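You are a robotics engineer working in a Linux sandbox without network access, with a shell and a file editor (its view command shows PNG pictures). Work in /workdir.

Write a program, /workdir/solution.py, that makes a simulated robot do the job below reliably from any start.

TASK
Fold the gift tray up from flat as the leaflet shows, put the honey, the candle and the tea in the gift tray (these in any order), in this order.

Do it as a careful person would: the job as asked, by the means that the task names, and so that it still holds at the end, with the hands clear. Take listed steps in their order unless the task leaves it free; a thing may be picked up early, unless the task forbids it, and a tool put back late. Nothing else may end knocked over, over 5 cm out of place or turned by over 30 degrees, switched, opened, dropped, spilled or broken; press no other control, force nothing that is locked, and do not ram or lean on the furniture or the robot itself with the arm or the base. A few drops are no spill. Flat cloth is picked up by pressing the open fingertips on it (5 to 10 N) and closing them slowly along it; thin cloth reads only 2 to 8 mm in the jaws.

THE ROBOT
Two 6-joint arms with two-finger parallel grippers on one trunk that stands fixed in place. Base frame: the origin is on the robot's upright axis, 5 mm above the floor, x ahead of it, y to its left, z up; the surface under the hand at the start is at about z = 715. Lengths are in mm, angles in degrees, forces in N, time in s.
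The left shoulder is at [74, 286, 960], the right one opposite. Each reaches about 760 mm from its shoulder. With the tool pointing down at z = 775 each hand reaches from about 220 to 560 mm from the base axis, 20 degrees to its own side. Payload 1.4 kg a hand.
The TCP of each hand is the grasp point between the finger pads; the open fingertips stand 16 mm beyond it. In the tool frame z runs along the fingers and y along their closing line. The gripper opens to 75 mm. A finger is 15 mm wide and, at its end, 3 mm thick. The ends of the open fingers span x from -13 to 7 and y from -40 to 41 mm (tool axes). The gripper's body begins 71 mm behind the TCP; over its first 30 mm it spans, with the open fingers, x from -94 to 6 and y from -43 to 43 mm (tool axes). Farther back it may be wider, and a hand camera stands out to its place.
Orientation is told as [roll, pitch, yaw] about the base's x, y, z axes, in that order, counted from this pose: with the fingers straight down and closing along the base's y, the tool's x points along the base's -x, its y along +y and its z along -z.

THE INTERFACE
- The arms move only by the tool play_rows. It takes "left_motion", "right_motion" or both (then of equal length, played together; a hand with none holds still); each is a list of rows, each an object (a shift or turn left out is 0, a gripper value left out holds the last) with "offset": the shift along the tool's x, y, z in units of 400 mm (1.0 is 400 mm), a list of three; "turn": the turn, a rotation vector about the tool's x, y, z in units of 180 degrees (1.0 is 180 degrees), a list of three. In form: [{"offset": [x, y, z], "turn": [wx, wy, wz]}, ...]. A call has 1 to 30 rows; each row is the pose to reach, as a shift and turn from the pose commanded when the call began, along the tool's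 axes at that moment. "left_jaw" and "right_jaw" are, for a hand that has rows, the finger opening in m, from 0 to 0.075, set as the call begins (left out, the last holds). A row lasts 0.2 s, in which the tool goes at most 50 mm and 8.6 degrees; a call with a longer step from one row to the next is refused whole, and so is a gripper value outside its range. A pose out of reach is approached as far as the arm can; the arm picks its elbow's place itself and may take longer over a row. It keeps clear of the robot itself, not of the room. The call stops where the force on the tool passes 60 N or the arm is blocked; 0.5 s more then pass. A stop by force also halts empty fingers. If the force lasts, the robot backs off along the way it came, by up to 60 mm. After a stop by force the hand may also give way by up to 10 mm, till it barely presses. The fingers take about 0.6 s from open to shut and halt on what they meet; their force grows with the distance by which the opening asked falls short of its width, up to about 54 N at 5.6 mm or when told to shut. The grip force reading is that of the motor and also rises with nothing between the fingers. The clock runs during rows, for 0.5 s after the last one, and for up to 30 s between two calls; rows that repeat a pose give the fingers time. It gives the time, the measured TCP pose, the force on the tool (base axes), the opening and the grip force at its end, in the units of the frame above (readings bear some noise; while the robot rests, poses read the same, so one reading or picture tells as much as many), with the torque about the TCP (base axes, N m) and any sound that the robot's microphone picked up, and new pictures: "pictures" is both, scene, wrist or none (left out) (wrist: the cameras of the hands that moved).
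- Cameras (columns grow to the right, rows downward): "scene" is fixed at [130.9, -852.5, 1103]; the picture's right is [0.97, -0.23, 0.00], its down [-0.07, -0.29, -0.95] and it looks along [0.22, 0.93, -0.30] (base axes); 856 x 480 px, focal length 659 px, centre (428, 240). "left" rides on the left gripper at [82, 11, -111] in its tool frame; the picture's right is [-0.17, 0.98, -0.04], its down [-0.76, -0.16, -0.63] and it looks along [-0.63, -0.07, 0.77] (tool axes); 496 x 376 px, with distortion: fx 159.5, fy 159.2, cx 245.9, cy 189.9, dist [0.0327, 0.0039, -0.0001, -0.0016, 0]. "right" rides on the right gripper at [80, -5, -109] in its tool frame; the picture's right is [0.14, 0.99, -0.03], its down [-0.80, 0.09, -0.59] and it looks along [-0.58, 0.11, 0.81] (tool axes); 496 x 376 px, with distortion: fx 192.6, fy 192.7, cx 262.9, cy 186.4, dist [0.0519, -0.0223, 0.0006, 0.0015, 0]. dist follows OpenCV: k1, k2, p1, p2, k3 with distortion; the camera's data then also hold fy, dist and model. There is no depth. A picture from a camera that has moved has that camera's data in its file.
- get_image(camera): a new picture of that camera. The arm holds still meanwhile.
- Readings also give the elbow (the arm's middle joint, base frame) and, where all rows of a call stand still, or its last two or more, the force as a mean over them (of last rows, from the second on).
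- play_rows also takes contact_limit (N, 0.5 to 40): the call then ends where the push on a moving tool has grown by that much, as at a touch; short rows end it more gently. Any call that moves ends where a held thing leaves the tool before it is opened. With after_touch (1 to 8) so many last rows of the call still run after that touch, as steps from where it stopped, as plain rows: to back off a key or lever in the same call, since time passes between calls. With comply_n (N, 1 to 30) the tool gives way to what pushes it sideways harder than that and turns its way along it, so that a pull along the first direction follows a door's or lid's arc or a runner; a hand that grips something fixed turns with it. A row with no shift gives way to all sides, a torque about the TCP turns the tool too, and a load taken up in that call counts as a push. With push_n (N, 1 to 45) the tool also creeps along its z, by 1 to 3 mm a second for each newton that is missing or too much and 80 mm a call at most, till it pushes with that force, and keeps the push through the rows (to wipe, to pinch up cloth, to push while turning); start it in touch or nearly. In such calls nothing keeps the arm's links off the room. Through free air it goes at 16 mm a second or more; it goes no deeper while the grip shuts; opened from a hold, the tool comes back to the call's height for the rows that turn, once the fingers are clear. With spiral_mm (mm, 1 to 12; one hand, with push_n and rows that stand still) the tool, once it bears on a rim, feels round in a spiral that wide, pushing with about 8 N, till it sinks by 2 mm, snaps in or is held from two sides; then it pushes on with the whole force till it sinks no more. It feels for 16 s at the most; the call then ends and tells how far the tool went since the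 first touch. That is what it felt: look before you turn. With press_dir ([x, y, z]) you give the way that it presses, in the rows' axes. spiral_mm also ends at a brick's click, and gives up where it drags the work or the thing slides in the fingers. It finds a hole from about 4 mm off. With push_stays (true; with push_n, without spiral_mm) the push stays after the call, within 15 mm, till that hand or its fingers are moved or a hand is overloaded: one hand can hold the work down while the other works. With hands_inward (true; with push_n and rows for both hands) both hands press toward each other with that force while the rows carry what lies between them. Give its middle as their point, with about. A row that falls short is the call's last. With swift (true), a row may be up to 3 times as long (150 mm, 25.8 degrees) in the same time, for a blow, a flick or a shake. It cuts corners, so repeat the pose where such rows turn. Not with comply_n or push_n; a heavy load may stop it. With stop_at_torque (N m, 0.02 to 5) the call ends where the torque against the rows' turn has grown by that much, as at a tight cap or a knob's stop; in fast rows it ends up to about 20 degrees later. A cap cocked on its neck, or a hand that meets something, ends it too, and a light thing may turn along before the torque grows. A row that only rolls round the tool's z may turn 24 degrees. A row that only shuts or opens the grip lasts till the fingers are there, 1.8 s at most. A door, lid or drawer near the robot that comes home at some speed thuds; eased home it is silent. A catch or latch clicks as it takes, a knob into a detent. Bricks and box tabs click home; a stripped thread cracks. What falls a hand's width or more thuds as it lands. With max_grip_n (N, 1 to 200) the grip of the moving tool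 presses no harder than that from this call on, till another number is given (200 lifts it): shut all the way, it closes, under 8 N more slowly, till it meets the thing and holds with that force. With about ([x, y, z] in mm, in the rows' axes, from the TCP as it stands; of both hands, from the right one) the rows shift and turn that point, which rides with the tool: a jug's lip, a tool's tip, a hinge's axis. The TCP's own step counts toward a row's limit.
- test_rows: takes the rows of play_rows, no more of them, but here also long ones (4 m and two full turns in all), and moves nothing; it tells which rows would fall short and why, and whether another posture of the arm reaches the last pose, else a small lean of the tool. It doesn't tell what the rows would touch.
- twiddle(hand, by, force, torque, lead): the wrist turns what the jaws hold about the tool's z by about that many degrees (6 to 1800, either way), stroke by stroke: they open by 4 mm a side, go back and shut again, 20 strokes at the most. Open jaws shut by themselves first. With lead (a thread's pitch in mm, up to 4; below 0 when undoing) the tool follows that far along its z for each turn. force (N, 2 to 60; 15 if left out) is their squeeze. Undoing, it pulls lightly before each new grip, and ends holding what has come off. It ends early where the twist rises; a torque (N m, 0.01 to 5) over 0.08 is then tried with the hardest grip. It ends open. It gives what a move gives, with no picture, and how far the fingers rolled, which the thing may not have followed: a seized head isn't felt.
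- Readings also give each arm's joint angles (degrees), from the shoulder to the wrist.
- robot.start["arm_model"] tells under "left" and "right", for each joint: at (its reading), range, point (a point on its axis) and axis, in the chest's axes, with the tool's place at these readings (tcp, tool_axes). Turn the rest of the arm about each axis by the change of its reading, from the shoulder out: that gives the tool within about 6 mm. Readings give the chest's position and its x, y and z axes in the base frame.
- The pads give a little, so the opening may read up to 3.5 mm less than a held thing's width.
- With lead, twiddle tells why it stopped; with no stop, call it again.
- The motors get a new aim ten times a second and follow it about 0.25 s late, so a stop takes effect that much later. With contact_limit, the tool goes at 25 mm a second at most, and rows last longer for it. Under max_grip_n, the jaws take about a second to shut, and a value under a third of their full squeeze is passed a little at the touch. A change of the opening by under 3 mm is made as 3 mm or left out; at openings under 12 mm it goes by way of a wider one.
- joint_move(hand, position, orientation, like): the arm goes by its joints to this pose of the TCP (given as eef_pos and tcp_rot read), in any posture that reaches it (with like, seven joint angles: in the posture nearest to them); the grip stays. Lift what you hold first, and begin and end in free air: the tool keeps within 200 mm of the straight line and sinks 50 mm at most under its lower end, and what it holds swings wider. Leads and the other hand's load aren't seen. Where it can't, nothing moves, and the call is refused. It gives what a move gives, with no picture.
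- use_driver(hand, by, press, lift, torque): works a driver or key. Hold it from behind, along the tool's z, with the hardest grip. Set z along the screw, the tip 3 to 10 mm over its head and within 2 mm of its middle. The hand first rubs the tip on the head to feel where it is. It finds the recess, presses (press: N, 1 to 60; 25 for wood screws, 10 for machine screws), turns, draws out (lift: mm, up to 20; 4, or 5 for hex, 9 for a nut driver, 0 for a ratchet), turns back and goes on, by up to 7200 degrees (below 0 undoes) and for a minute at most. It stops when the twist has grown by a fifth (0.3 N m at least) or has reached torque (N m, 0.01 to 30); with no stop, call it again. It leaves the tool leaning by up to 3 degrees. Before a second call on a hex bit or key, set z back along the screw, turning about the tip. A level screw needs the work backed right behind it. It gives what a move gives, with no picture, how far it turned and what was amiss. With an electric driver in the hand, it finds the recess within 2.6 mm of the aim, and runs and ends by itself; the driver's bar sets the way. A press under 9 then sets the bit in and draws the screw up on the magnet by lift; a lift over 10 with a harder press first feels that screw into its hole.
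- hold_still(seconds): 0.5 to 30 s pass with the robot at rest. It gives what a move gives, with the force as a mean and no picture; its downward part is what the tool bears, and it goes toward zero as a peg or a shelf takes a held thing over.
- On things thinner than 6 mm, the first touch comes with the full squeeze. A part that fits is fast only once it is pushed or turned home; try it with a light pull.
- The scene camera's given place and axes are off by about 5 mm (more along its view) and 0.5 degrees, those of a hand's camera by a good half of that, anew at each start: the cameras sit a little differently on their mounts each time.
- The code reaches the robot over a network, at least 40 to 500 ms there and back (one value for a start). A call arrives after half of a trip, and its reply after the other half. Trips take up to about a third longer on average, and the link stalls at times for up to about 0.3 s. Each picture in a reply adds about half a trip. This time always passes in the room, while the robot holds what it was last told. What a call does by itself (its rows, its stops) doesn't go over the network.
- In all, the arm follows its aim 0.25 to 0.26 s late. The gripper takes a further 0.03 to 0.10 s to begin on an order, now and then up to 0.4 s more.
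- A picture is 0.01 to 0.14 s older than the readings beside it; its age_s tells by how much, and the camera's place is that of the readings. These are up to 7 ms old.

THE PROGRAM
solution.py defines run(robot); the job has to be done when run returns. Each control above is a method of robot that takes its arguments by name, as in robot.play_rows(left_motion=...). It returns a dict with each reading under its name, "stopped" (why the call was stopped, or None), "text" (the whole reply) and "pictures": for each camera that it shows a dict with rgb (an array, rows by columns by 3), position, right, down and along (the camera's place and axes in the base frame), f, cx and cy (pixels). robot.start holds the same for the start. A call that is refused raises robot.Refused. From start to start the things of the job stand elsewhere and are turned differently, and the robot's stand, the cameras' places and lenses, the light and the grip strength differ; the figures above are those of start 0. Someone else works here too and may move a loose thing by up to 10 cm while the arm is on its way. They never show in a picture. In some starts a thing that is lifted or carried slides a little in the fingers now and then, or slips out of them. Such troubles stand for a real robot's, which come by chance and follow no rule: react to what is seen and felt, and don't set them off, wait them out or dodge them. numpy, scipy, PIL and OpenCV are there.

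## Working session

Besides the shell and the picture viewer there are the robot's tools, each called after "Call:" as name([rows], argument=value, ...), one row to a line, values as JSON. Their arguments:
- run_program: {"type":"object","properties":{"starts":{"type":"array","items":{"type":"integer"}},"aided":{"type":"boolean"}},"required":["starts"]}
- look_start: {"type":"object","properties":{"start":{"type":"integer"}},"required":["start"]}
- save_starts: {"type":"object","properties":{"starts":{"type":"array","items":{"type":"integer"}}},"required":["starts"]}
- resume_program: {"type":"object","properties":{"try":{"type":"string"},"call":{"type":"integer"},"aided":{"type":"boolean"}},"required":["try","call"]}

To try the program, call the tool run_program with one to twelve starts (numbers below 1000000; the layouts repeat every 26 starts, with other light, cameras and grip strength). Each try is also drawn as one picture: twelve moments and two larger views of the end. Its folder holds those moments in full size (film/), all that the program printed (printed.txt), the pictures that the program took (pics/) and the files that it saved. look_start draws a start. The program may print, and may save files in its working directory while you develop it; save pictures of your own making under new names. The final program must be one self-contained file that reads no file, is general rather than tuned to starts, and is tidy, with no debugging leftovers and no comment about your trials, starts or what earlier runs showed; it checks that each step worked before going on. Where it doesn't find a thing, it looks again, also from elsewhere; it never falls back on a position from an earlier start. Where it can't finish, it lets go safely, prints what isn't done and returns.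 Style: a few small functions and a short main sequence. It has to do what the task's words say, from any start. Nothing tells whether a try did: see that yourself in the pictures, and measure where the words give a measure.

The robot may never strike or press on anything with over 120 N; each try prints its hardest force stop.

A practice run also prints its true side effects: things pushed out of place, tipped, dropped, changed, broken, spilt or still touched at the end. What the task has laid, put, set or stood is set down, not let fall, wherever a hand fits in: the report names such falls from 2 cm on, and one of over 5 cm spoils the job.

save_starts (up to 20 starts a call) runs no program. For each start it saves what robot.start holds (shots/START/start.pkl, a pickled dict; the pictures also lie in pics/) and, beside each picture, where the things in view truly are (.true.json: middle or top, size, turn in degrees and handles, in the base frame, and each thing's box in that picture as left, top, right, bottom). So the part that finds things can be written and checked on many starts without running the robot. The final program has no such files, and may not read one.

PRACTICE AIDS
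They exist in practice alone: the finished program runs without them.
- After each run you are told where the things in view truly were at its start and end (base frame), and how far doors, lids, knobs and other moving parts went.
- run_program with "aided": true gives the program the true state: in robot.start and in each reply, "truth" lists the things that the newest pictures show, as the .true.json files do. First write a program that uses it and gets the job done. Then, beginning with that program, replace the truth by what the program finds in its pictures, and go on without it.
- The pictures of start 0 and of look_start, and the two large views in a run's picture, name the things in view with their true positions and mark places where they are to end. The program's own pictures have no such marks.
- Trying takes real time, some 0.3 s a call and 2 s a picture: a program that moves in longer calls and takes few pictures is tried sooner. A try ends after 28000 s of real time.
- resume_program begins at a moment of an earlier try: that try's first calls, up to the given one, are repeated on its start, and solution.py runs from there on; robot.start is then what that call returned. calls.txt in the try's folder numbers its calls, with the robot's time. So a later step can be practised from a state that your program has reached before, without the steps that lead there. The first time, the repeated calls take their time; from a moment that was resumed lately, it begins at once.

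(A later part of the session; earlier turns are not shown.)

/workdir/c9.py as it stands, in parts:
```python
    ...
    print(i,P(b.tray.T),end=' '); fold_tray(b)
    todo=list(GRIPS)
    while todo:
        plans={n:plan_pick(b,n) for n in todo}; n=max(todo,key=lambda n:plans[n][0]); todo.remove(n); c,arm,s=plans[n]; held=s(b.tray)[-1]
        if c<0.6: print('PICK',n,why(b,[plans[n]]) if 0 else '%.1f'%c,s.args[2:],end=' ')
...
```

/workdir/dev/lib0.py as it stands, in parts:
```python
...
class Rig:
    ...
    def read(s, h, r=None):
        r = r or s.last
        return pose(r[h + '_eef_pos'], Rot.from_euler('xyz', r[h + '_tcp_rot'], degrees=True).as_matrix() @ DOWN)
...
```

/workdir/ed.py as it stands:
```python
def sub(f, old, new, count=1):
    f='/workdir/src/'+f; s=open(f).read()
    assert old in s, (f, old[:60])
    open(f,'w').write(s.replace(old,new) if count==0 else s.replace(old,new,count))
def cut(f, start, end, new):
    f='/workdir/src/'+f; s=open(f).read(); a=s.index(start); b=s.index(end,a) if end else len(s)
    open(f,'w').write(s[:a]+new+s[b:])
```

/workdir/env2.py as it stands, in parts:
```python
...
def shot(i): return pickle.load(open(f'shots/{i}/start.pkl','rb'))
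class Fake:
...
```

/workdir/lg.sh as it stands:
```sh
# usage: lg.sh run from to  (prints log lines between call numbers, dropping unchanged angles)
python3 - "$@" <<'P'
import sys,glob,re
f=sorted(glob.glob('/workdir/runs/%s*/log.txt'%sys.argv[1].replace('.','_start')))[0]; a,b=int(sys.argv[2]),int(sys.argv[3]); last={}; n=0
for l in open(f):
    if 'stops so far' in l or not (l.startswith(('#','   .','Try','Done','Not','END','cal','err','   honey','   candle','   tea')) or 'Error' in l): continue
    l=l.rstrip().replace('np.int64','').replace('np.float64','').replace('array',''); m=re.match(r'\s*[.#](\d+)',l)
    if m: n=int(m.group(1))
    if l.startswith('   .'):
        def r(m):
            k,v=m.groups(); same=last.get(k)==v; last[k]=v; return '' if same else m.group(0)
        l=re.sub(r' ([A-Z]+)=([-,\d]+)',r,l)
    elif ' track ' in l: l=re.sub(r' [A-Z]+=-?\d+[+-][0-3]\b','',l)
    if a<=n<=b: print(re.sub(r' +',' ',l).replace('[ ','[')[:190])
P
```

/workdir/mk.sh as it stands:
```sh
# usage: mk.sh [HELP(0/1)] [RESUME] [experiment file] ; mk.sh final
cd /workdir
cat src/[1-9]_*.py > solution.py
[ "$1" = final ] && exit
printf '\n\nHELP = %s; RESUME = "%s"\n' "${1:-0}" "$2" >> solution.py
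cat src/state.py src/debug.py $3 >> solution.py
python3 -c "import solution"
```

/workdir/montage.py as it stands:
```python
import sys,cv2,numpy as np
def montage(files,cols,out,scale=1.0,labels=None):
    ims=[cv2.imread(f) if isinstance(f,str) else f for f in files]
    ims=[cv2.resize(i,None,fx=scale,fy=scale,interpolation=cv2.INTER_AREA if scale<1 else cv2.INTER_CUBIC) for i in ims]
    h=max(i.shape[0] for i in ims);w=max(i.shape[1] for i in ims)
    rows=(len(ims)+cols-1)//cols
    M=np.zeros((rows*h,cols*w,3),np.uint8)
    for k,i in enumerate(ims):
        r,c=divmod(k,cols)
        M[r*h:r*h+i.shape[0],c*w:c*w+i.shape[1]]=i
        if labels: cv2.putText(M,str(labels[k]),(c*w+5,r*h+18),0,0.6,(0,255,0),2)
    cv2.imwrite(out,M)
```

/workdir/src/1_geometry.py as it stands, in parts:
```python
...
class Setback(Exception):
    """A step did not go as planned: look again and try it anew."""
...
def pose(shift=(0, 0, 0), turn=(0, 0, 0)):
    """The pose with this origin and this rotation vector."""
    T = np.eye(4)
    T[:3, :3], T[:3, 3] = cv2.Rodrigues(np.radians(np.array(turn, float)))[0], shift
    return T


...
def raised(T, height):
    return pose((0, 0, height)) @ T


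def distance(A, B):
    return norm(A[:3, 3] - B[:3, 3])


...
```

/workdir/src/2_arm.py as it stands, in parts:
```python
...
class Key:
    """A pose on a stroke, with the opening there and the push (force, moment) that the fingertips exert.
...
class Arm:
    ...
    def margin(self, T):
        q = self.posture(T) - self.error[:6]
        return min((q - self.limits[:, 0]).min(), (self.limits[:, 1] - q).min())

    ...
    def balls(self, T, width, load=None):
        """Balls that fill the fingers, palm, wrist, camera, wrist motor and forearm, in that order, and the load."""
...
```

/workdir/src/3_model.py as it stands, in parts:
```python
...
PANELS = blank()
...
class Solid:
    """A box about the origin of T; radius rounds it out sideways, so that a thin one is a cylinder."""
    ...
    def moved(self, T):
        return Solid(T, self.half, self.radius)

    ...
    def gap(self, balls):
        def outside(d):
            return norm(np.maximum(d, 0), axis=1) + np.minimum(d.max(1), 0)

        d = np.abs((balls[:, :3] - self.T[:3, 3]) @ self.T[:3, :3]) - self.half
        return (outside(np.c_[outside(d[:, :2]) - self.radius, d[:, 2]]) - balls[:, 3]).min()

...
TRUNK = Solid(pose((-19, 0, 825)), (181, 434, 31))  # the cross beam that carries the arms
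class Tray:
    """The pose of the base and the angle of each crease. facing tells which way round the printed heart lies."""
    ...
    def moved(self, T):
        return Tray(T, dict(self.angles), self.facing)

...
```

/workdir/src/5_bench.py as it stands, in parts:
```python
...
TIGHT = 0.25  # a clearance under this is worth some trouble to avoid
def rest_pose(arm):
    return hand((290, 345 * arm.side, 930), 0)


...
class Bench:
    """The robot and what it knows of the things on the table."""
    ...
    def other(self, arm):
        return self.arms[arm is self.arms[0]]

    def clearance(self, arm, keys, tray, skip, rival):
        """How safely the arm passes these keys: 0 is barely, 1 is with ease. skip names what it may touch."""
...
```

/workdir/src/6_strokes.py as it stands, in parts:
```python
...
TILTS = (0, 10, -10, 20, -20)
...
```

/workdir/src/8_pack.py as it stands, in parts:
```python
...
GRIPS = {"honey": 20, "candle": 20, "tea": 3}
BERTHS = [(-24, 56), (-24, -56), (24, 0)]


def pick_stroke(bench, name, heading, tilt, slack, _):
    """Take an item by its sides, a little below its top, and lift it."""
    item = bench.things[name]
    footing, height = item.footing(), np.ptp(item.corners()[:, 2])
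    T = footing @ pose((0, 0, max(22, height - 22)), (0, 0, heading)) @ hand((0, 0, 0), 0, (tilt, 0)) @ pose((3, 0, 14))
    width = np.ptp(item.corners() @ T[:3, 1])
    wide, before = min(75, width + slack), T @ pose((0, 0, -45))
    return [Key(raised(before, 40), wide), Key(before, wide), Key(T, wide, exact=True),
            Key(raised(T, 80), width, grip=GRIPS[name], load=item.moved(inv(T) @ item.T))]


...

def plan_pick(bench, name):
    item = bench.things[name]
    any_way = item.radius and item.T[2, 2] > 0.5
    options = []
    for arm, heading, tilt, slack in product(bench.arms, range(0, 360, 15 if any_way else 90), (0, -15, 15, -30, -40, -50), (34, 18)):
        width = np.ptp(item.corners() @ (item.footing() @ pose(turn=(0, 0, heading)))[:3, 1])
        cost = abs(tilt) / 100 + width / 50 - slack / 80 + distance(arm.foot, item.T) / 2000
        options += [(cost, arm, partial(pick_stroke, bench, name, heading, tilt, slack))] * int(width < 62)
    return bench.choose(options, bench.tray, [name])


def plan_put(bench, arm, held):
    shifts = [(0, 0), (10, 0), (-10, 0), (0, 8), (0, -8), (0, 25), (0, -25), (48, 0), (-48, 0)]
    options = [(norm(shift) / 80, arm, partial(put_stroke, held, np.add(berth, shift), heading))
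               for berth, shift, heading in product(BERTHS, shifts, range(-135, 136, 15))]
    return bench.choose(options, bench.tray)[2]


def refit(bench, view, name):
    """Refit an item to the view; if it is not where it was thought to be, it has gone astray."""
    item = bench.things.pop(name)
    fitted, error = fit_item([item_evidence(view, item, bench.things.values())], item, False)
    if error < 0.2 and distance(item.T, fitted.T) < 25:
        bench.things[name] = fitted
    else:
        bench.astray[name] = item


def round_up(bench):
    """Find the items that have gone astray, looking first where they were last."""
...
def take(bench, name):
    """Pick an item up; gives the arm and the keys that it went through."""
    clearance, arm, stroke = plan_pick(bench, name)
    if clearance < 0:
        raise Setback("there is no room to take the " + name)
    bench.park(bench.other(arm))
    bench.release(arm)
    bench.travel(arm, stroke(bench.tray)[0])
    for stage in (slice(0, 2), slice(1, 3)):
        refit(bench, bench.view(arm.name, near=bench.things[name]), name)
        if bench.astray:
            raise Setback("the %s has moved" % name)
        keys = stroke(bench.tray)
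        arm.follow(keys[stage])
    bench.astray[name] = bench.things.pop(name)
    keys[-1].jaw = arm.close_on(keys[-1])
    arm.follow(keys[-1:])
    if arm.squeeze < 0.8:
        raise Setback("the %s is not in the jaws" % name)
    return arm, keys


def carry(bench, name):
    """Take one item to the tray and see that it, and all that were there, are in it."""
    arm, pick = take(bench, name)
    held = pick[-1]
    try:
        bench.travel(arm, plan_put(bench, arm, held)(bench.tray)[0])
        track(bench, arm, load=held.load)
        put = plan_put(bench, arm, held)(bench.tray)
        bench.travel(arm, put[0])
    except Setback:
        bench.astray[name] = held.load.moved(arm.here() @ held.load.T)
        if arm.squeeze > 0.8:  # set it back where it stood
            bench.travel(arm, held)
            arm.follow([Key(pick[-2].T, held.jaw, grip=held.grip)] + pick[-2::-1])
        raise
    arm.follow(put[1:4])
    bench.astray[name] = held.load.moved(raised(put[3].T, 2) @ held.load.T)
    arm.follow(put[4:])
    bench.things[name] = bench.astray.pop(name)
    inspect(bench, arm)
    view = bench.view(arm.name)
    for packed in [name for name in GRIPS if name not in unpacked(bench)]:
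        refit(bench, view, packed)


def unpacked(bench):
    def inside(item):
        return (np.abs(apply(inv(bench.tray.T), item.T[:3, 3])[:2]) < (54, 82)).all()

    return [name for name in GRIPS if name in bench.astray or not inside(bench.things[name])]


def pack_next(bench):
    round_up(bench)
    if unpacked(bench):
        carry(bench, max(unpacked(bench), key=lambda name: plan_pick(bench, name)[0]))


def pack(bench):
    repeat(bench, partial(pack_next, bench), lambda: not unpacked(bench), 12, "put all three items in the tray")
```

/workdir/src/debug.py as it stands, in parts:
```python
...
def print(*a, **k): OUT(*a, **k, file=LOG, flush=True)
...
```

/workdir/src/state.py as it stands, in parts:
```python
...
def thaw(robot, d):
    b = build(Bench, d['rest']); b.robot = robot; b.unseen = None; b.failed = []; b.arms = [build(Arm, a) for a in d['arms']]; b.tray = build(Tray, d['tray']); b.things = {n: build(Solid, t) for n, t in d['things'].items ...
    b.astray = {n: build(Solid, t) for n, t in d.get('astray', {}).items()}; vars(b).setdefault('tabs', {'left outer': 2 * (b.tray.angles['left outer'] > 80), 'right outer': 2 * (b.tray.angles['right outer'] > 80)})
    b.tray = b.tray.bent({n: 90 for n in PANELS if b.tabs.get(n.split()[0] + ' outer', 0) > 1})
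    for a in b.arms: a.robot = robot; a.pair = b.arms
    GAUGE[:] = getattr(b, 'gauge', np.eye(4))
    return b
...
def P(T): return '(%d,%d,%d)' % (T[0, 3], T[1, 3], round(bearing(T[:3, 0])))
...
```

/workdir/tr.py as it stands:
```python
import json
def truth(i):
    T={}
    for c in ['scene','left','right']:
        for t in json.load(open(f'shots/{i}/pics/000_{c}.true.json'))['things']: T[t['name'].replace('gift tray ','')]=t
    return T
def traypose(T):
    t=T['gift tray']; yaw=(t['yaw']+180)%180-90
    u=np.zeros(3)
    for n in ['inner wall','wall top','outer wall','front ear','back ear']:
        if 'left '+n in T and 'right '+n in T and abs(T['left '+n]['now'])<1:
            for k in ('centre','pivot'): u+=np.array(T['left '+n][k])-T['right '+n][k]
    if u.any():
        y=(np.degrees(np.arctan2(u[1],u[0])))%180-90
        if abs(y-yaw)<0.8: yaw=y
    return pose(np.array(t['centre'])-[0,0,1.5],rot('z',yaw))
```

```bash
cd /workdir && cat > p2.py <<'E'
exec(open('env2.py').read())
b=Bench(Fake(shot(0))); b.tray=Tray(pose((2000,0,725))); a=b.arms[0]; print(a.limits.T)
rival=b.arms[1].balls(rest_pose(b.arms[1]),0)
for x,y in eval(sys.argv[1]):
    b.things={'honey':Solid(pose((x,y,725+30)),(0,0,30),24)}
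    out=[]
    for h,t,s in product(range(0,360,15),(0,-15,15,30,45,-30,-40,-50),(34,18)):
        keys=pick_stroke(b,'honey',h,t,s,None); b.why=[]; c=b.clearance(a,keys,b.tray,['honey'],rival)
        out.append((c,h,t,s,np.array(b.why[:4]),[(int(TRUNK.gap(B)),int(np.argmin([TRUNK.gap(p[None]) for p in B]))) for B in [a.balls(k.T,k.width,k.load) for k in keys]] if c>-0.6 else 0))
    print(x,y)
    for o in sorted(out,key=lambda o:-o[0])[:5]: print('  %.2f'%o[0],*o[1:])
E
python3 p2.py "[(145,478),(157,470),(135,468),(195,350)]"
```

```text
[[-148.  -88.   25.  -88.    2. -118.]
 [ 173.  118.  175.   88.  178.  118.]]
145 478
  0.41 105 30 34 [1.  2.7 0.4 5.1] [(41, 0), (41, 0), (35, 2), (20, 85)]
  0.41 105 30 18 [1.  2.7 0.4 5.1] [(43, 0), (43, 0), (36, 2), (20, 85)]
  0.41 60 15 34 [1.  3.8 0.4 6.4] [(29, 13), (29, 13), (21, 41), (20, 85)]
  0.41 60 15 18 [1.  3.8 0.4 6.4] [(29, 13), (29, 13), (21, 41), (20, 85)]
  0.41 75 30 34 [1.  2.2 0.4 5.1] [(47, 13), (47, 13), (39, 42), (20, 85)]
157 470
  0.01 105 15 34 [1.  4.3 0.  6.4] [(25, 0), (25, 0), (14, 41), (12, 85)]
  0.01 105 15 18 [1.  4.3 0.  6.4] [(26, 0), (26, 0), (14, 41), (12, 85)]
  0.01 60 15 34 [1.  3.9 0.  6.4] [(32, 13), (32, 13), (15, 41), (12, 85)]
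  0.01 60 15 18 [1.  3.9 0.  6.4] [(30, 13), (30, 13), (15, 41), (12, 85)]
  0.01 60 30 34 [1.  2.1 0.  5.1] [(40, 13), (40, 13), (35, 15), (12, 85)]
135 468
  -0.09 75 45 34 [ 1.   0.7 -0.1  1.7] [(42, 13), (42, 13), (32, 14), (10, 85)]
  -0.09 75 45 18 [ 1.   0.7 -0.1  1.7] [(42, 13), (42, 13), (31, 14), (10, 85)]
  -0.09 105 15 34 [ 1.   4.2 -0.1  6.4] [(23, 0), (23, 0), (13, 41), (10, 85)]
  -0.09 105 15 18 [ 1.   4.2 -0.1  6.4] [(24, 0), (24, 0), (13, 41), (10, 85)]
  -0.09 120 15 34 [ 1.   4.5 -0.1  6.4] [(13, 0), (13, 0), (10, 3), (10, 85)]
195 350
  -0.14 15 45 34 [ 1.   1.5 -0.1  1.7] [(38, 0), (38, 0), (29, 2), (9, 80)]
  -0.14 15 45 18 [ 1.   1.5 -0.1  1.7] [(39, 0), (39, 0), (30, 2), (9, 80)]
  -0.14 0 30 34 [ 1.   3.  -0.1  5.1] [(41, 0), (41, 0), (34, 2), (9, 80)]
  -0.14 0 30 18 [ 1.   3.  -0.1  5.1] [(41, 0), (41, 0), (34, 2), (9, 80)]
  -0.14 15 15 34 [ 1.   4.2 -0.1  6.4] [(22, 0), (22, 0), (13, 41), (9, 80)]
```

```bash
cd /workdir && cat > e1.py <<'E'
from ed import *
sub('8_pack.py','Key(raised(T, 80), width, grip=GRIPS[name]','Key(raised(before, 40), width, grip=GRIPS[name]')
sub('8_pack.py','''    for arm, heading, tilt, slack in product(bench.arms, range(0, 360, 15 if any_way else 90), (0, -15, 15, -30, -40, -50), (34, 18)):''','''    for arm, heading, tilt, slack in product(bench.arms, range(0, 360, 15 if any_way else 90), TILTS, (34, 18)):''')
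sub('8_pack.py','''BERTHS =''','''TILTS = (0, -15, 15, -30, 30, -40, -50, -58)
BERTHS =''')
E
python3 e1.py; cat > p3.py <<'E'
exec(open('env2.py').read())
b=Bench(Fake(shot(0))); a=b.arms[0]
def items(): return dict(honey=Solid(pose((400,400,725+30)),(0,0,30),24),candle=Solid(pose((400,400,725+35)),(0,0,35),22),tea=Solid(pose((400,400,725+37)),(27,20,37)))
_choose=Bench.choose
def choose(*a,**k):
    global LAST; LAST=_choose(*a,**k); return LAST
Bench.choose=choose
b.tray=Tray(pose((380,30,725),(0,0,10)),{n:90 for n in PANELS})
for order in (('honey','candle','tea'),('tea','candle','honey'),('candle','tea','honey')):
    b.things={}
    for n in order:
        row=[]
        for t in (30,15,-15,-30,-40,-50,-58,0):
            b.things[n]=items()[n]; held=pick_stroke(b,n,0,t,34,None)[-1]; del b.things[n]
            put=plan_put(b,a,held); row.append('%d:%.1f'%(t,LAST[0]))
        keys=put(b.tray); b.things[n]=held.load.moved(raised(keys[3].T,2)@held.load.T); print(n,*row,put.args[1:])
    print()
E
time python3 p3.py
```

```text
honey 30:0.6 15:1.0 -15:1.0 -30:1.0 -40:1.0 -50:1.0 -58:-0.4 0:1.0 (array([-24,  56]), -45)
candle 30:0.4 15:1.0 -15:1.0 -30:1.0 -40:1.0 -50:1.0 -58:0.8 0:1.0 (array([-24, -56]), -90)
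tea 30:0.5 15:1.0 -15:1.0 -30:1.0 -40:1.0 -50:1.0 -58:0.8 0:1.0 (array([24,  0]), 0)

tea 30:0.9 15:1.0 -15:1.0 -30:1.0 -40:1.0 -50:1.0 -58:1.0 0:1.0 (array([-24,  56]), -135)
candle 30:0.4 15:1.0 -15:1.0 -30:1.0 -40:1.0 -50:1.0 -58:0.8 0:1.0 (array([-24, -56]), -90)
honey 30:-0.1 15:0.6 -15:0.9 -30:0.9 -40:0.3 -50:0.4 -58:-0.4 0:0.9 (array([24,  0]), 0)

candle 30:0.4 15:1.0 -15:1.0 -30:1.0 -40:1.0 -50:1.0 -58:0.8 0:1.0 (array([-24,  56]), -90)
tea 30:0.9 15:1.0 -15:1.0 -30:1.0 -40:1.0 -50:1.0 -58:0.9 0:1.0 (array([-24, -56]), -135)
honey 30:-0.1 15:0.3 -15:0.6 -30:0.7 -40:0.3 -50:0.2 -58:-0.4 0:1.0 (array([34,  0]), 0)

real	0m46.553s
user	0m46.558s
sys	0m0.065s
```

```bash
cd /workdir && cat > e1.py <<'E'
from ed import *
cut('8_pack.py','def pack_next','def pack(','''def pack_next(bench):
    """Of the items that stand free, take the one that needs the most tilt: it needs the most room in the tray."""
    def rank(name):
        clearance, _, stroke = plan_pick(bench, name)
        return min(clearance, 0.5), round(stroke(bench.tray)[0].T[2, 2], 2)

    round_up(bench)
    if unpacked(bench):
        carry(bench, max(unpacked(bench), key=rank))


''')
sub('8_pack.py','''    if clearance < 0:
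        raise Setback("there is no room to take''','''    if clearance < -TIGHT:
        raise Setback("there is no room to take''')
E
python3 e1.py
sed -i 's/^    todo=list(GRIPS)$/    pickle.dump(freeze(b),open("\/tmp\/folded_%d.pkl"%i,"wb")); todo=list(GRIPS)/; s/n=max(todo,key=lambda n:plans\[n\]\[0\])/n=max(todo,key=lambda n:(min(plans[n][0],0.5),round(plans[n][2](b.tray)[0].T[2,2],2)))/; s/if c<0.6: print(.PICK./if c<0.6 or abs(s.args[3])>15: print("PICK"/' c9.py
(python3 c9.py "range(0,26,2)" > /tmp/a.txt 2>&1 & python3 c9.py "range(1,26,2)" > /tmp/b.txt 2>&1; wait); cat /tmp/a.txt /tmp/b.txt | sort -n | sed 's/\[[^]]*\]//g; s/  */ /g'
```

```text
0 (276,-35,5) g>(381,-15,0) g>(381,-15,11) g>(381,-15,0) 33s
1 (331,6,-36) g>(376,6,0) PICK candle 1.0 (285, 30, 34) 14s
2 (343,-14,-1) g>(388,-14,-1) 12s
3 (402,82,0) g>(387,82,0) 13s
4 (386,106,-13) g>(386,66,-1) 9s
5 (424,81,-8) g>(394,41,-2) PICK tea 1.0 (90, -30, 34) 12s
6 (446,70,0) g>(416,50,0) g>(416,90,11) g>(401,70,0) 27s
7 (457,69,5) g>(412,89,5) PICK candle 1.0 (180, -30, 34) PUT tea 0.1 11s
8 (349,48,15) g>(364,68,3) lbee:0.3 roe:0.4 PICK honey 1.0 (195, 30, 34) 13s
9 (353,17,-8) g>(383,17,-2) 0.8 10s
10 (332,169,28) g>(377,129,-1) g>(377,49,-1) 22s
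11 (396,-99,-6) g>(381,-19,0) g>(381,21,0) 17s
12 (411,-2,23) g>(381,58,0) g>(381,58,11) g>(381,18,0) 19s
13 (333,-120,-14) g>(378,-60,-2) 11s
14 (387,-151,-4) rbee:0.4 g>(387,-31,1) 12s
15 (394,14,-36) g>(379,34,0) loe:0.4 6s
16 (337,-103,5) g>(382,-23,0) rbee:0.4 loe:0.3 10s
17 (377,188,36) g>(362,168,12) g>(392,108,0) PICK candle 1.0 (120, -30, 34) PUT tea 0.1 9s
18 (455,-126,-32) g>(455,-126,-14) g>(440,-86,-20) lbee:0.3 rbee:0.3 g>(395,-126,-2) 23s
19 (295,69,35) g>(340,69,0) g>(355,29,-18) g>(340,69,0) g>(370,129,17) loe:0.3 g>(355,189,17) g>(385,29,0) PICK honey 0.8 (345, 30, 34) 104s
20 (374,-103,-9) g>(389,-23,2) PICK honey 1.0 (90, -30, 34) 10s
21 (351,-26,50) g>(381,-6,2) PICK tea 1.0 (0, -30, 34) 11s
22 (429,-24,45) g>(384,-4,-2) rbee:0.4 PICK candle 1.0 (15, -30, 34) 10s
23 (418,-181,40) g>(388,-141,-1) g>(388,-21,-1) 10s
24 (474,-68,5) g>(429,-48,0) PICK candle 1.0 (270, -50, 34) 14s
25 (416,-82,-6) g>(386,-42,0) rbee:0.4 9s
```

```bash
cd /workdir && cat > p4.py <<'E'
exec(open('env2.py').read())
_choose=Bench.choose
def choose(*a,**k):
    global LAST; LAST=_choose(*a,**k); return LAST
Bench.choose=choose
rng=np.random.default_rng(int(sys.argv[2]) if len(sys.argv)>2 else 0)
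for i in eval(sys.argv[1]):
    t0=time.time(); b=thaw(Fake(shot(i)),pickle.load(open('/tmp/folded_%d.pkl'%i,'rb'))); todo=list(GRIPS); print(i,P(b.tray.T),end=' ')
    if len(sys.argv)>2: b.tray=b.tray.moved(b.tray.T@pose((*rng.normal(0,(8,15)),0),(0,0,rng.normal(0,5))))
    while todo:
        plans={n:plan_pick(b,n) for n in todo}; n=max(todo,key=lambda n:(min(plans[n][0],0.5),round(plans[n][2](b.tray)[0].T[2,2],2))); todo.remove(n); c,arm,s=plans[n]; held=s(b.tray)[-1]
        print('|',n[0],arm.name[0],'%.1f'%c,s.args[3],end=' ')
        del b.things[n]; put=plan_put(b,arm,held); keys=put(b.tray); o=b.other(arm); c=b.clearance(arm,keys,b.tray,(),o.balls(rest_pose(o),0))
        print('put %.1f'%c,*put.args[1:],(['','joint','trunk','table','rival']+list(b.things)+['panel'])[np.argmin(b.why)] if c<0.6 else '',end=' ')
        b.things[n]=held.load.moved(raised(keys[3].T,2)@held.load.T)
    print('%ds'%(time.time()-t0),flush=True)
E
(python3 p4.py "range(0,26,2)" > /tmp/a.txt 2>&1 & python3 p4.py "range(1,26,2)" > /tmp/b.txt 2>&1; wait); cat /tmp/a.txt /tmp/b.txt | sort -n | sed 's/  */ /g'
```

```text
0 (381,-15,0) | h l 1.0 0 put 1.0 [-24 56] -60 | c r 1.0 0 put 1.0 [-24 -56] -75 | t r 1.0 0 put 1.0 [24 0] -15 0s
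1 (376,6,0) | c r 1.0 30 put 0.5 [-14 56] -45 panel | h l 1.0 0 put 1.0 [-24 -56] 45 | t r 1.0 0 put 0.9 [24 0] -45 3s
2 (388,-14,-2) | h l 1.0 0 put 1.0 [-24 56] -45 | c r 1.0 0 put 1.0 [-24 -56] 45 | t r 1.0 0 put 1.0 [24 -8] 45 1s
3 (387,82,-1) | h l 1.0 0 put 1.0 [-24 56] -60 | c r 1.0 0 put 1.0 [-24 -56] 30 | t r 1.0 0 put 0.7 [24 0] -60 1s
4 (386,66,-1) | h l 1.0 0 put 1.0 [-24 56] -60 | c r 1.0 0 put 1.0 [-24 -56] -60 | t r 1.0 0 put 0.7 [24 0] -45 1s
5 (394,41,-3) | t r 1.0 -30 put 1.0 [24 0] -30 | h l 1.0 0 put 0.8 [-24 -56] -90 | c r 1.0 0 put 0.8 [-34 56] -30 3s
6 (401,70,-1) | h l 1.0 0 put 1.0 [-24 56] -45 | c r 1.0 0 put 1.0 [-24 -56] 45 | t r 1.0 0 put 0.7 [24 0] -60 1s
7 (412,89,6) | c r 1.0 -30 put 1.0 [-24 56] 45 | h l 1.0 0 put 1.0 [-24 -56] 45 | t r 1.0 0 put 0.1 [-72 -56] 0 honey 1s
8 (364,68,3) | h l 1.0 30 put 1.0 [-14 56] -90 | c r 1.0 0 put 1.0 [-24 -56] -60 | t r 1.0 0 put 0.7 [24 0] -45 2s
9 (383,17,-3) | h l 1.0 0 put 1.0 [-24 56] -60 | c r 1.0 0 put 1.0 [-24 -56] -60 | t r 1.0 0 put 1.0 [24 0] -15 0s
10 (377,49,-1) | h l 1.0 0 put 1.0 [-24 56] -45 | c r 1.0 0 put 1.0 [-24 -56] -60 | t r 1.0 0 put 1.0 [24 8] -45 0s
11 (381,21,-1) | c r 1.0 15 put 1.0 [-24 56] -60 | h l 1.0 0 put 1.0 [24 0] 0 | t r 1.0 0 put 1.0 [-24 -56] -60 0s
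12 (381,18,-1) | h l 1.0 0 put 1.0 [-24 56] -45 | c r 1.0 0 put 1.0 [-24 -56] 30 | t r 1.0 0 put 1.0 [24 0] 0 0s
13 (378,-60,-3) | h l 1.0 0 put 1.0 [-24 56] -45 | c r 1.0 0 put 1.0 [-24 -56] -75 | t r 1.0 0 put 1.0 [24 0] -45 0s
14 (387,-31,1) | h l 1.0 0 put 1.0 [-24 56] -60 | c r 1.0 0 put 1.0 [-24 -56] -75 | t r 1.0 0 put 1.0 [24 0] 45 0s
15 (379,34,0) | h l 1.0 0 put 1.0 [-24 56] -45 | c r 1.0 0 put 1.0 [-24 -56] 30 | t r 1.0 0 put 1.0 [24 0] 0 0s
16 (382,-23,-1) | h l 1.0 0 put 1.0 [-24 56] -60 | c r 1.0 0 put 1.0 [-24 -56] -60 | t r 1.0 0 put 1.0 [24 0] 0 0s
17 (392,108,0) | c r 1.0 -30 put 1.0 [-24 56] 45 | h l 1.0 0 put 1.0 [-24 -56] 45 | t r 0.9 0 put 0.1 [-72 -56] 0 honey 1s
18 (395,-126,-3) | h l 1.0 0 put 1.0 [-14 56] -135 | c r 1.0 0 put 1.0 [-24 -56] -90 | t r 1.0 0 put 1.0 [24 0] 120 1s
19 (385,29,-1) | h l 0.8 30 put 0.9 [-24 -56] 75 | c r 1.0 0 put 1.0 [-24 56] -60 | t r 1.0 0 put 1.0 [24 0] -45 1s
20 (389,-23,3) | h l 1.0 -30 put 1.0 [24 0] -45 | c r 1.0 0 put 1.0 [-24 56] -60 | t r 1.0 0 put 1.0 [-24 -56] -75 0s
21 (381,-6,3) | t r 1.0 -30 put 1.0 [-24 56] -45 | h l 1.0 0 put 1.0 [24 0] -15 | c r 1.0 0 put 1.0 [-24 -56] 45 0s
22 (384,-4,-2) | c r 1.0 -30 put 1.0 [-24 56] 135 | h l 1.0 0 put 1.0 [-24 -56] 45 | t r 1.0 0 put 1.0 [24 0] -45 0s
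23 (388,-21,-2) | h l 1.0 -15 put 1.0 [24 0] -15 | c r 1.0 0 put 1.0 [-24 56] -60 | t r 1.0 0 put 1.0 [-24 -56] -75 0s
24 (429,-48,-1) | c r 1.0 -50 put 1.0 [-24 -56] 105 | h l 1.0 0 put 1.0 [-24 56] -60 | t r 1.0 0 put 1.0 [24 0] -45 0s
25 (386,-42,-1) | c r 1.0 -15 put 1.0 [-24 56] -60 | h l 1.0 0 put 1.0 [-24 -56] 45 | t r 1.0 0 put 0.9 [24 0] 0 0s
```

```bash
cd /workdir && python3 --version && cat > e1.py <<'E'
from ed import *
cut('8_pack.py','def plan_pick','def refit','''def plan_put(bench, name, arm, held):
    shifts = [(0, 0), (10, 0), (-10, 0), (0, 8), (0, -8), (0, 25), (0, -25), (48, 0), (-48, 0)]
    options = [(norm(shift) / 80, arm, partial(put_stroke, held, berth + shift, heading))
               for berth, shift, heading in product(BERTHS, shifts, range(-135, 136, 15))
               if (np.abs(berth + shift) < (36, 70)).all()]
    return bench.choose(options, bench.tray, [name])[2](bench.tray)


def plan_pick(bench, name):
    """The best hold on an item, judged by taking it and by putting it in the tray."""
    def transfer(arm, heading, tilt, slack, _):
        keys = pick_stroke(bench, name, heading, tilt, slack)
        hold = arm, tilt, 0 if any_way else heading
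        if hold not in puts:
            puts[hold] = plan_put(bench, name, arm, keys[-1])
        return keys + puts[hold]

    item, options, puts = bench.things[name], [], {}
    any_way = item.radius and item.T[2, 2] > 0.5
    for arm, heading, tilt, slack in product(bench.arms, range(0, 360, 15 if any_way else 90), TILTS, (34, 18)):
        keys = pick_stroke(bench, name, heading, tilt, slack)
        if keys[-1].width < 62 and arm.margin(keys[-1].T) > 0:
            cost = abs(tilt) / 100 + keys[-1].width / 50 - slack / 80 + distance(arm.foot, item.T) / 2000
            options.append((cost, arm, partial(transfer, arm, heading, tilt, slack)))
    if not options:
        raise Setback("the %s is out of reach" % name)
    return bench.choose(options, bench.tray, [name])


''')
sub('8_pack.py','BERTHS = [(-24, 56), (-24, -56), (24, 0)]','BERTHS = np.array([(-24, 56), (-24, -56), (24, 0)])')
sub('8_pack.py','def pick_stroke(bench, name, heading, tilt, slack, _):','def pick_stroke(bench, name, heading, tilt, slack):')
sub('8_pack.py','keys = stroke(bench.tray)\n','keys = stroke(bench.tray)[:4]\n')
sub('8_pack.py','plan_put(bench, arm, held)(bench.tray)','plan_put(bench, name, arm, held)',0)
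E
python3 e1.py; python3 - <<'E'
s=open('/workdir/p4.py').read()
s=s.replace("held=s(b.tray)[-1]","held=s(b.tray)[3]").replace("s.args[3]","s.args[2]").replace("put=plan_put(b,arm,held); keys=put(b.tray);","keys=plan_put(b,n,arm,held); put=LAST[2];")
open('/workdir/p4.py','w').write(s)
s=open('/workdir/c9.py').read()
a=s.index("    while todo:"); b=s.index("    print('%ds'")
open('/workdir/c9.py','w').write(s[:a]+s[b:])
E
(python3 p4.py "range(0,26,2)" > /tmp/a.txt 2>&1 & python3 p4.py "range(1,26,2)" > /tmp/b.txt 2>&1; wait); cat /tmp/a.txt /tmp/b.txt | sort -n | sed 's/  */ /g' | grep -v "1.0.*1.0.*1.0.*1.0.*1.0.*1.0.* [0-3]s"
```

```text
Python 3.13.15
1 (376,6,0) | c r 0.8 15 put 1.0 [-24 56] -60 | h l 1.0 0 put 1.0 [-24 -56] 45 | t r 0.9 0 put 0.9 [24 0] 0 2s
4 (386,66,-1) | h l 1.0 0 put 1.0 [-24 56] -60 | c r 1.0 0 put 1.0 [-24 -56] -60 | t r 0.7 0 put 0.7 [24 0] -45 2s
5 (394,41,-3) | t r 1.0 -30 put 1.0 [24 0] -30 | c r 1.0 -15 put 1.0 [-24 56] 135 | h l 0.8 0 put 0.8 [-24 -56] -90 13s
6 (401,70,-1) | h l 1.0 0 put 1.0 [-24 56] -45 | c r 1.0 0 put 1.0 [-24 -56] 45 | t r 1.0 -15 put 1.0 [24 0] 0 4s
7 (412,89,6) | c r 1.0 -30 put 1.0 [-24 56] 45 | h l 1.0 0 put 1.0 [-24 -56] 45 | t r 1.0 -30 put 1.0 [24 0] 45 8s
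8 (364,68,3) | h l 1.0 30 put 1.0 [-14 56] -90 | c r 1.0 0 put 1.0 [-24 -56] -60 | t r 0.7 0 put 0.7 [24 0] -45 7s
17 (392,108,0) | c r 1.0 -30 put 1.0 [-24 56] 45 | h l 1.0 0 put 1.0 [-24 -56] 45 | t r 1.0 -30 put 1.0 [24 0] 60 5s
19 (385,29,-1) | h l 0.8 30 put 0.9 [-24 -56] 75 | c r 1.0 0 put 1.0 [-24 56] -60 | t r 1.0 0 put 1.0 [24 0] -45 3s
25 (386,-42,-1) | c r 1.0 -15 put 1.0 [-24 56] -60 | h l 1.0 0 put 1.0 [-24 -56] 45 | t r 0.9 0 put 0.9 [24 0] 0 2s
```

```bash
cd /workdir && cat > e1.py <<'E'
from ed import *
sub('8_pack.py','''        if hold not in puts:
            puts[hold] = plan_put(bench, name, arm, keys[-1])
        return keys + puts[hold]''','''        if hold not in puts and arm.margin(keys[-1].T) >= 0:
            puts[hold] = plan_put(bench, name, arm, keys[-1])
        return keys + puts.get(hold, [])''')
cut('8_pack.py','''        keys = pick_stroke(bench, name, heading, tilt, slack)
        if keys[-1].width''','''    return bench.choose(options, bench.tray, [name])


def refit''','''        width = pick_stroke(bench, name, heading, tilt, slack)[-1].width
        cost = abs(tilt) / 100 + width / 50 + 9 * (width > 62) - slack / 80 + distance(arm.foot, item.T) / 2000
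        options.append((cost, arm, partial(transfer, arm, heading, tilt, slack)))
''')
E
python3 e1.py; sh lg.sh 094.23 640 680 | cut -c1-210 | sed 's/ FW=.* H=/ H=/'
```

```text
 .640 r [-94 -386 74] err [0 2 -1] F [0 0 2] w 75.0 g 0.0 (389,-18,-4)
#641 refit True candle (271,-395,133) d[6.9 -1. -2.5] size[0. 0. -5.9] r0.9 yaw0 tilt0
 .642 r [-94 -385 74] err [0 2 -2] F [-2 0 0] w 75.0 g 0.0 (389,-18,-4)
 .643 r [-97 -384 30] err [-3 2 -1] F [-1 0 1] w 75.0 g 0.0 (389,-18,-4)
 .644 r [-95 -387 29] err [0 0 -2] F [-1 1 1] w 75.0 g 0.1 (389,-18,-4)
 .645 r [-95 -387 30] err [-1 0 -1] F [0 -1 -1] w 75.0 g 0.0 (389,-18,-4)
 .646 r [-94 -387 30] err [0 0 -1] F [0 0 -1] w 71.0 g 0.0 (389,-18,-4)
 .647 r [-95 -387 30] err [0 0 -1] F [1 0 -1] w 68.0 g 0.1 (389,-18,-4)
 .648 r [-95 -387 30] err [0 0 -1] F [0 0 -2] w 65.0 g 0.2 (389,-18,-4)
 .649 r [-95 -387 30] err [0 0 -1] F [1 0 -2] w 61.0 g 0.1 (389,-18,-4)
 .650 r [-95 -387 30] err [0 0 -1] F [1 0 -1] w 58.0 g 0.0 (389,-18,-4)
 .651 r [-95 -387 30] err [0 0 -1] F [1 1 -1] w 55.0 g 0.0 (389,-18,-4)
 .652 r [-95 -387 30] err [0 0 -1] F [1 0 -2] w 52.0 g 0.0 (389,-18,-4)
 .653 r [-95 -387 30] err [0 0 -1] F [1 1 -2] w 49.0 g 0.1 (389,-18,-4)
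 .654 r [-95 -387 30] err [0 0 -1] F [0 1 -1] w 45.5 g 2.7 (389,-18,-4) C=-100,-382,-4,0
 .655 r [-95 -387 30] err [0 0 -1] F [-1 0 0] w 45.0 g 18.6 (389,-18,-4)
 .656 r [-95 -387 30] err [0 0 -1] F [0 0 0] w 45.0 g 18.6 (389,-18,-4)
#657 TEXT stopped in row 8 (right hand): the held thing left the tool; the commanded pose is now the measured one
 .657 r [-96 -386 110] err [0 0 0] F [0 0 0] w 38.5 g 0.1 (389,-18,-4) C=-106,-381,-4,0
Trying again to put all three items in the tray: stopped in row 8 (right hand): the held thing left the tool; the commanded pose is now the measured one
 .659 l [-114 346 197] err [0 0 0] F [0 0 1] w 0.0 g 40.3 (389,-18,-4)
 .661 l [-114 346 197] err [0 0 0] F [1 -1 0] w 0.0 g 40.4 (389,-18,-4)
 .664 r [-96 -386 110] err [0 0 0] F [-1 0 0] w 63.5 g 0.1 (389,-18,-4)
 .666 r [-96 -386 110] err [0 0 0] F [-1 0 0] w 63.5 g 0.0 (389,-18,-4)
#667 t1302 STEP pack
 .668 r [-2 -32 129] err [-1 -2 -1] F [-4 -4 0] w 0.0 g 40.3 (389,-18,-4)
#669 track (389,-18,-4) d[-3.6 0.9 3.4] 1.5 tilt0
 .671 r [-92 -344 169] err [1 0 -1] F [3 1 1] w 0.0 g 40.1 (389,-18,-4) H=18,6,0,0 C=-104,-380,-4,0 T=88,-435,-3,0
 .673 r [-89 -421 169] err [-1 3 -1] F [-2 2 -1] w 0.0 g 39.9 (389,-18,-4)
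#674 found candle (265,-392,144) d[4. -3.2 0.9] size[0. 0. -5.9] r0.9 yaw0 tilt0 1.0
 .675 r [-101 -386 118] err [-1 0 -1] F [3 0 0] w 74.5 g 0.1 (389,-18,-4)
#676 refit True candle (265,-392,144) d[6.2 -3.9 0.9] size[0. 0. -5.9] r0.9 yaw0 tilt0
 .677 r [-97 -387 119] err [1 -1 0] F [-2 1 0] w 74.5 g 0.1 (389,-18,-4)
 .678 r [-100 -387 78] err [-2 0 -1] F [0 0 2] w 74.5 g 0.0 (389,-18,-4)
#679 refit True candle (265,-392,144) d[4.8 -4. 0.9] size[0. 0. -5.9] r0.9 yaw0 tilt0
 .680 r [-99 -387 77] err [0 0 -2] F [3 -1 0] w 74.5 g 0.1 (389,-18,-4)
```

```bash
cd /workdir && sh mk.sh 0 && python3 p4.py "[7,24]" && grep -h -B4 -A1 "stopped.*force" runs/094_start22/log.txt runs/094_start24/log.txt | cut -c1-200; grep -h -B12 "stopped.*force" runs/094_start22/log.txt runs/094_start24/log.txt | grep PLAN
```

```text
7 (412,89,6) | c r 1.0 -30 put 1.0 [-24  56] 45  | h l 1.0 0 put 1.0 [-24 -56] 45  | t r 1.0 -30 put 1.0 [24  0] 45  5s
24 (429,-48,-1) | c r 1.0 -50 put 1.0 [-24 -56] 105  | h l 1.0 0 put 1.0 [-24  56] -60  | t r 1.0 0 put 1.0 [24  0] -45  1s
   .121 l [97 68  0] err [ 1 -2  1] F [-5  3 36] w 62.4 g 0.1 (387,-1,-1) FW=77
   .122 l [98 66  5] err [ 7 -4  6] F [ 6 -1 31] w 57.4 g 14.8 (389,-1,-1) FW=77
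   .123 l [97 68  1] err [ 5 -2  1] F [-1  1 33] w 57.3 g 30.1 (389,-1,-1) FW=77
   .124 l [99 66  9] err [ 7 -4  7] F [ 3 -1 31] w 57.1 g 28.9 (389,-1,-1) FW=77 BW=5
#125 TEXT stopped in row 16 (left hand): the force on the tool passed its limit at 60 N (the readings are from after the stop); the commanded pose is now the measured one
   .125 l [95 70 10] err [0 0 0] F [-1  2  1] w 52.0 g 0.1 (385,-1,-1) FW=77 BW=4
Trying again to fold the back wall: stopped in row 16 (left hand): the force on the tool passed its limit at 60 N (the readings are from after the stop); the commanded pose is now the measured one
   .127 l [98 70 13] err [3 0 3] F [ 1 -1  1] w 68.0 g 0.1 (381,-1,-1) FW=77 BW=4
--
   .406 l [ 7 99 25] err [ 7 -3 11] F [-5  5 11] w 10.4 g 30.9 (397,-65,-10) FW=88 BW=86 LFE=90 LBE=90 LO=90 LT=68 LI=112 RFE=84 RBE=84
#407 TEXT heard: click, click
   .407 l [ 8 99 26] err [ 8 -5 10] F [-4  5 14] w 13.3 g 30.7 (397,-65,-10) FW=88 BW=86 LFE=90 LBE=90 LO=90 LT=79 LI=100 RFE=84 RBE=84
   .408 l [  8 100  26] err [ 8 -5  9] F [-6  6 14] w 15.1 g 31.3 (397,-65,-10) FW=88 BW=86 LFE=90 LBE=90 LO=90 LT=88 LI=92 RFE=84 RBE=84
#409 TEXT stopped in row 2 (right hand): the force on the tool passed its limit at 60 N (the readings are from after the stop); the commanded pose is now the measured one
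   .409 l [  8 100  11] err [0 0 0] F [-5  3  0] w 28.4 g 0.1 (394,-64,-11) FW=88 BW=88 LFE=89 LBE=89 LO=89 LT=86 LI=92 RFE=84 RBE=84
Trying again to close both ends: stopped in row 2 (right hand): the force on the tool passed its limit at 60 N (the readings are from after the stop); the commanded pose is now the measured one
   .411 l [  7 101  11] err [-1  1  0] F [0 1 0] w 64.4 g 0.0 (397,-64,-10) FW=88 BW=88 LFE=89 LBE=89 LO=89 LT=86 LI=92 RFE=84 RBE=84
```

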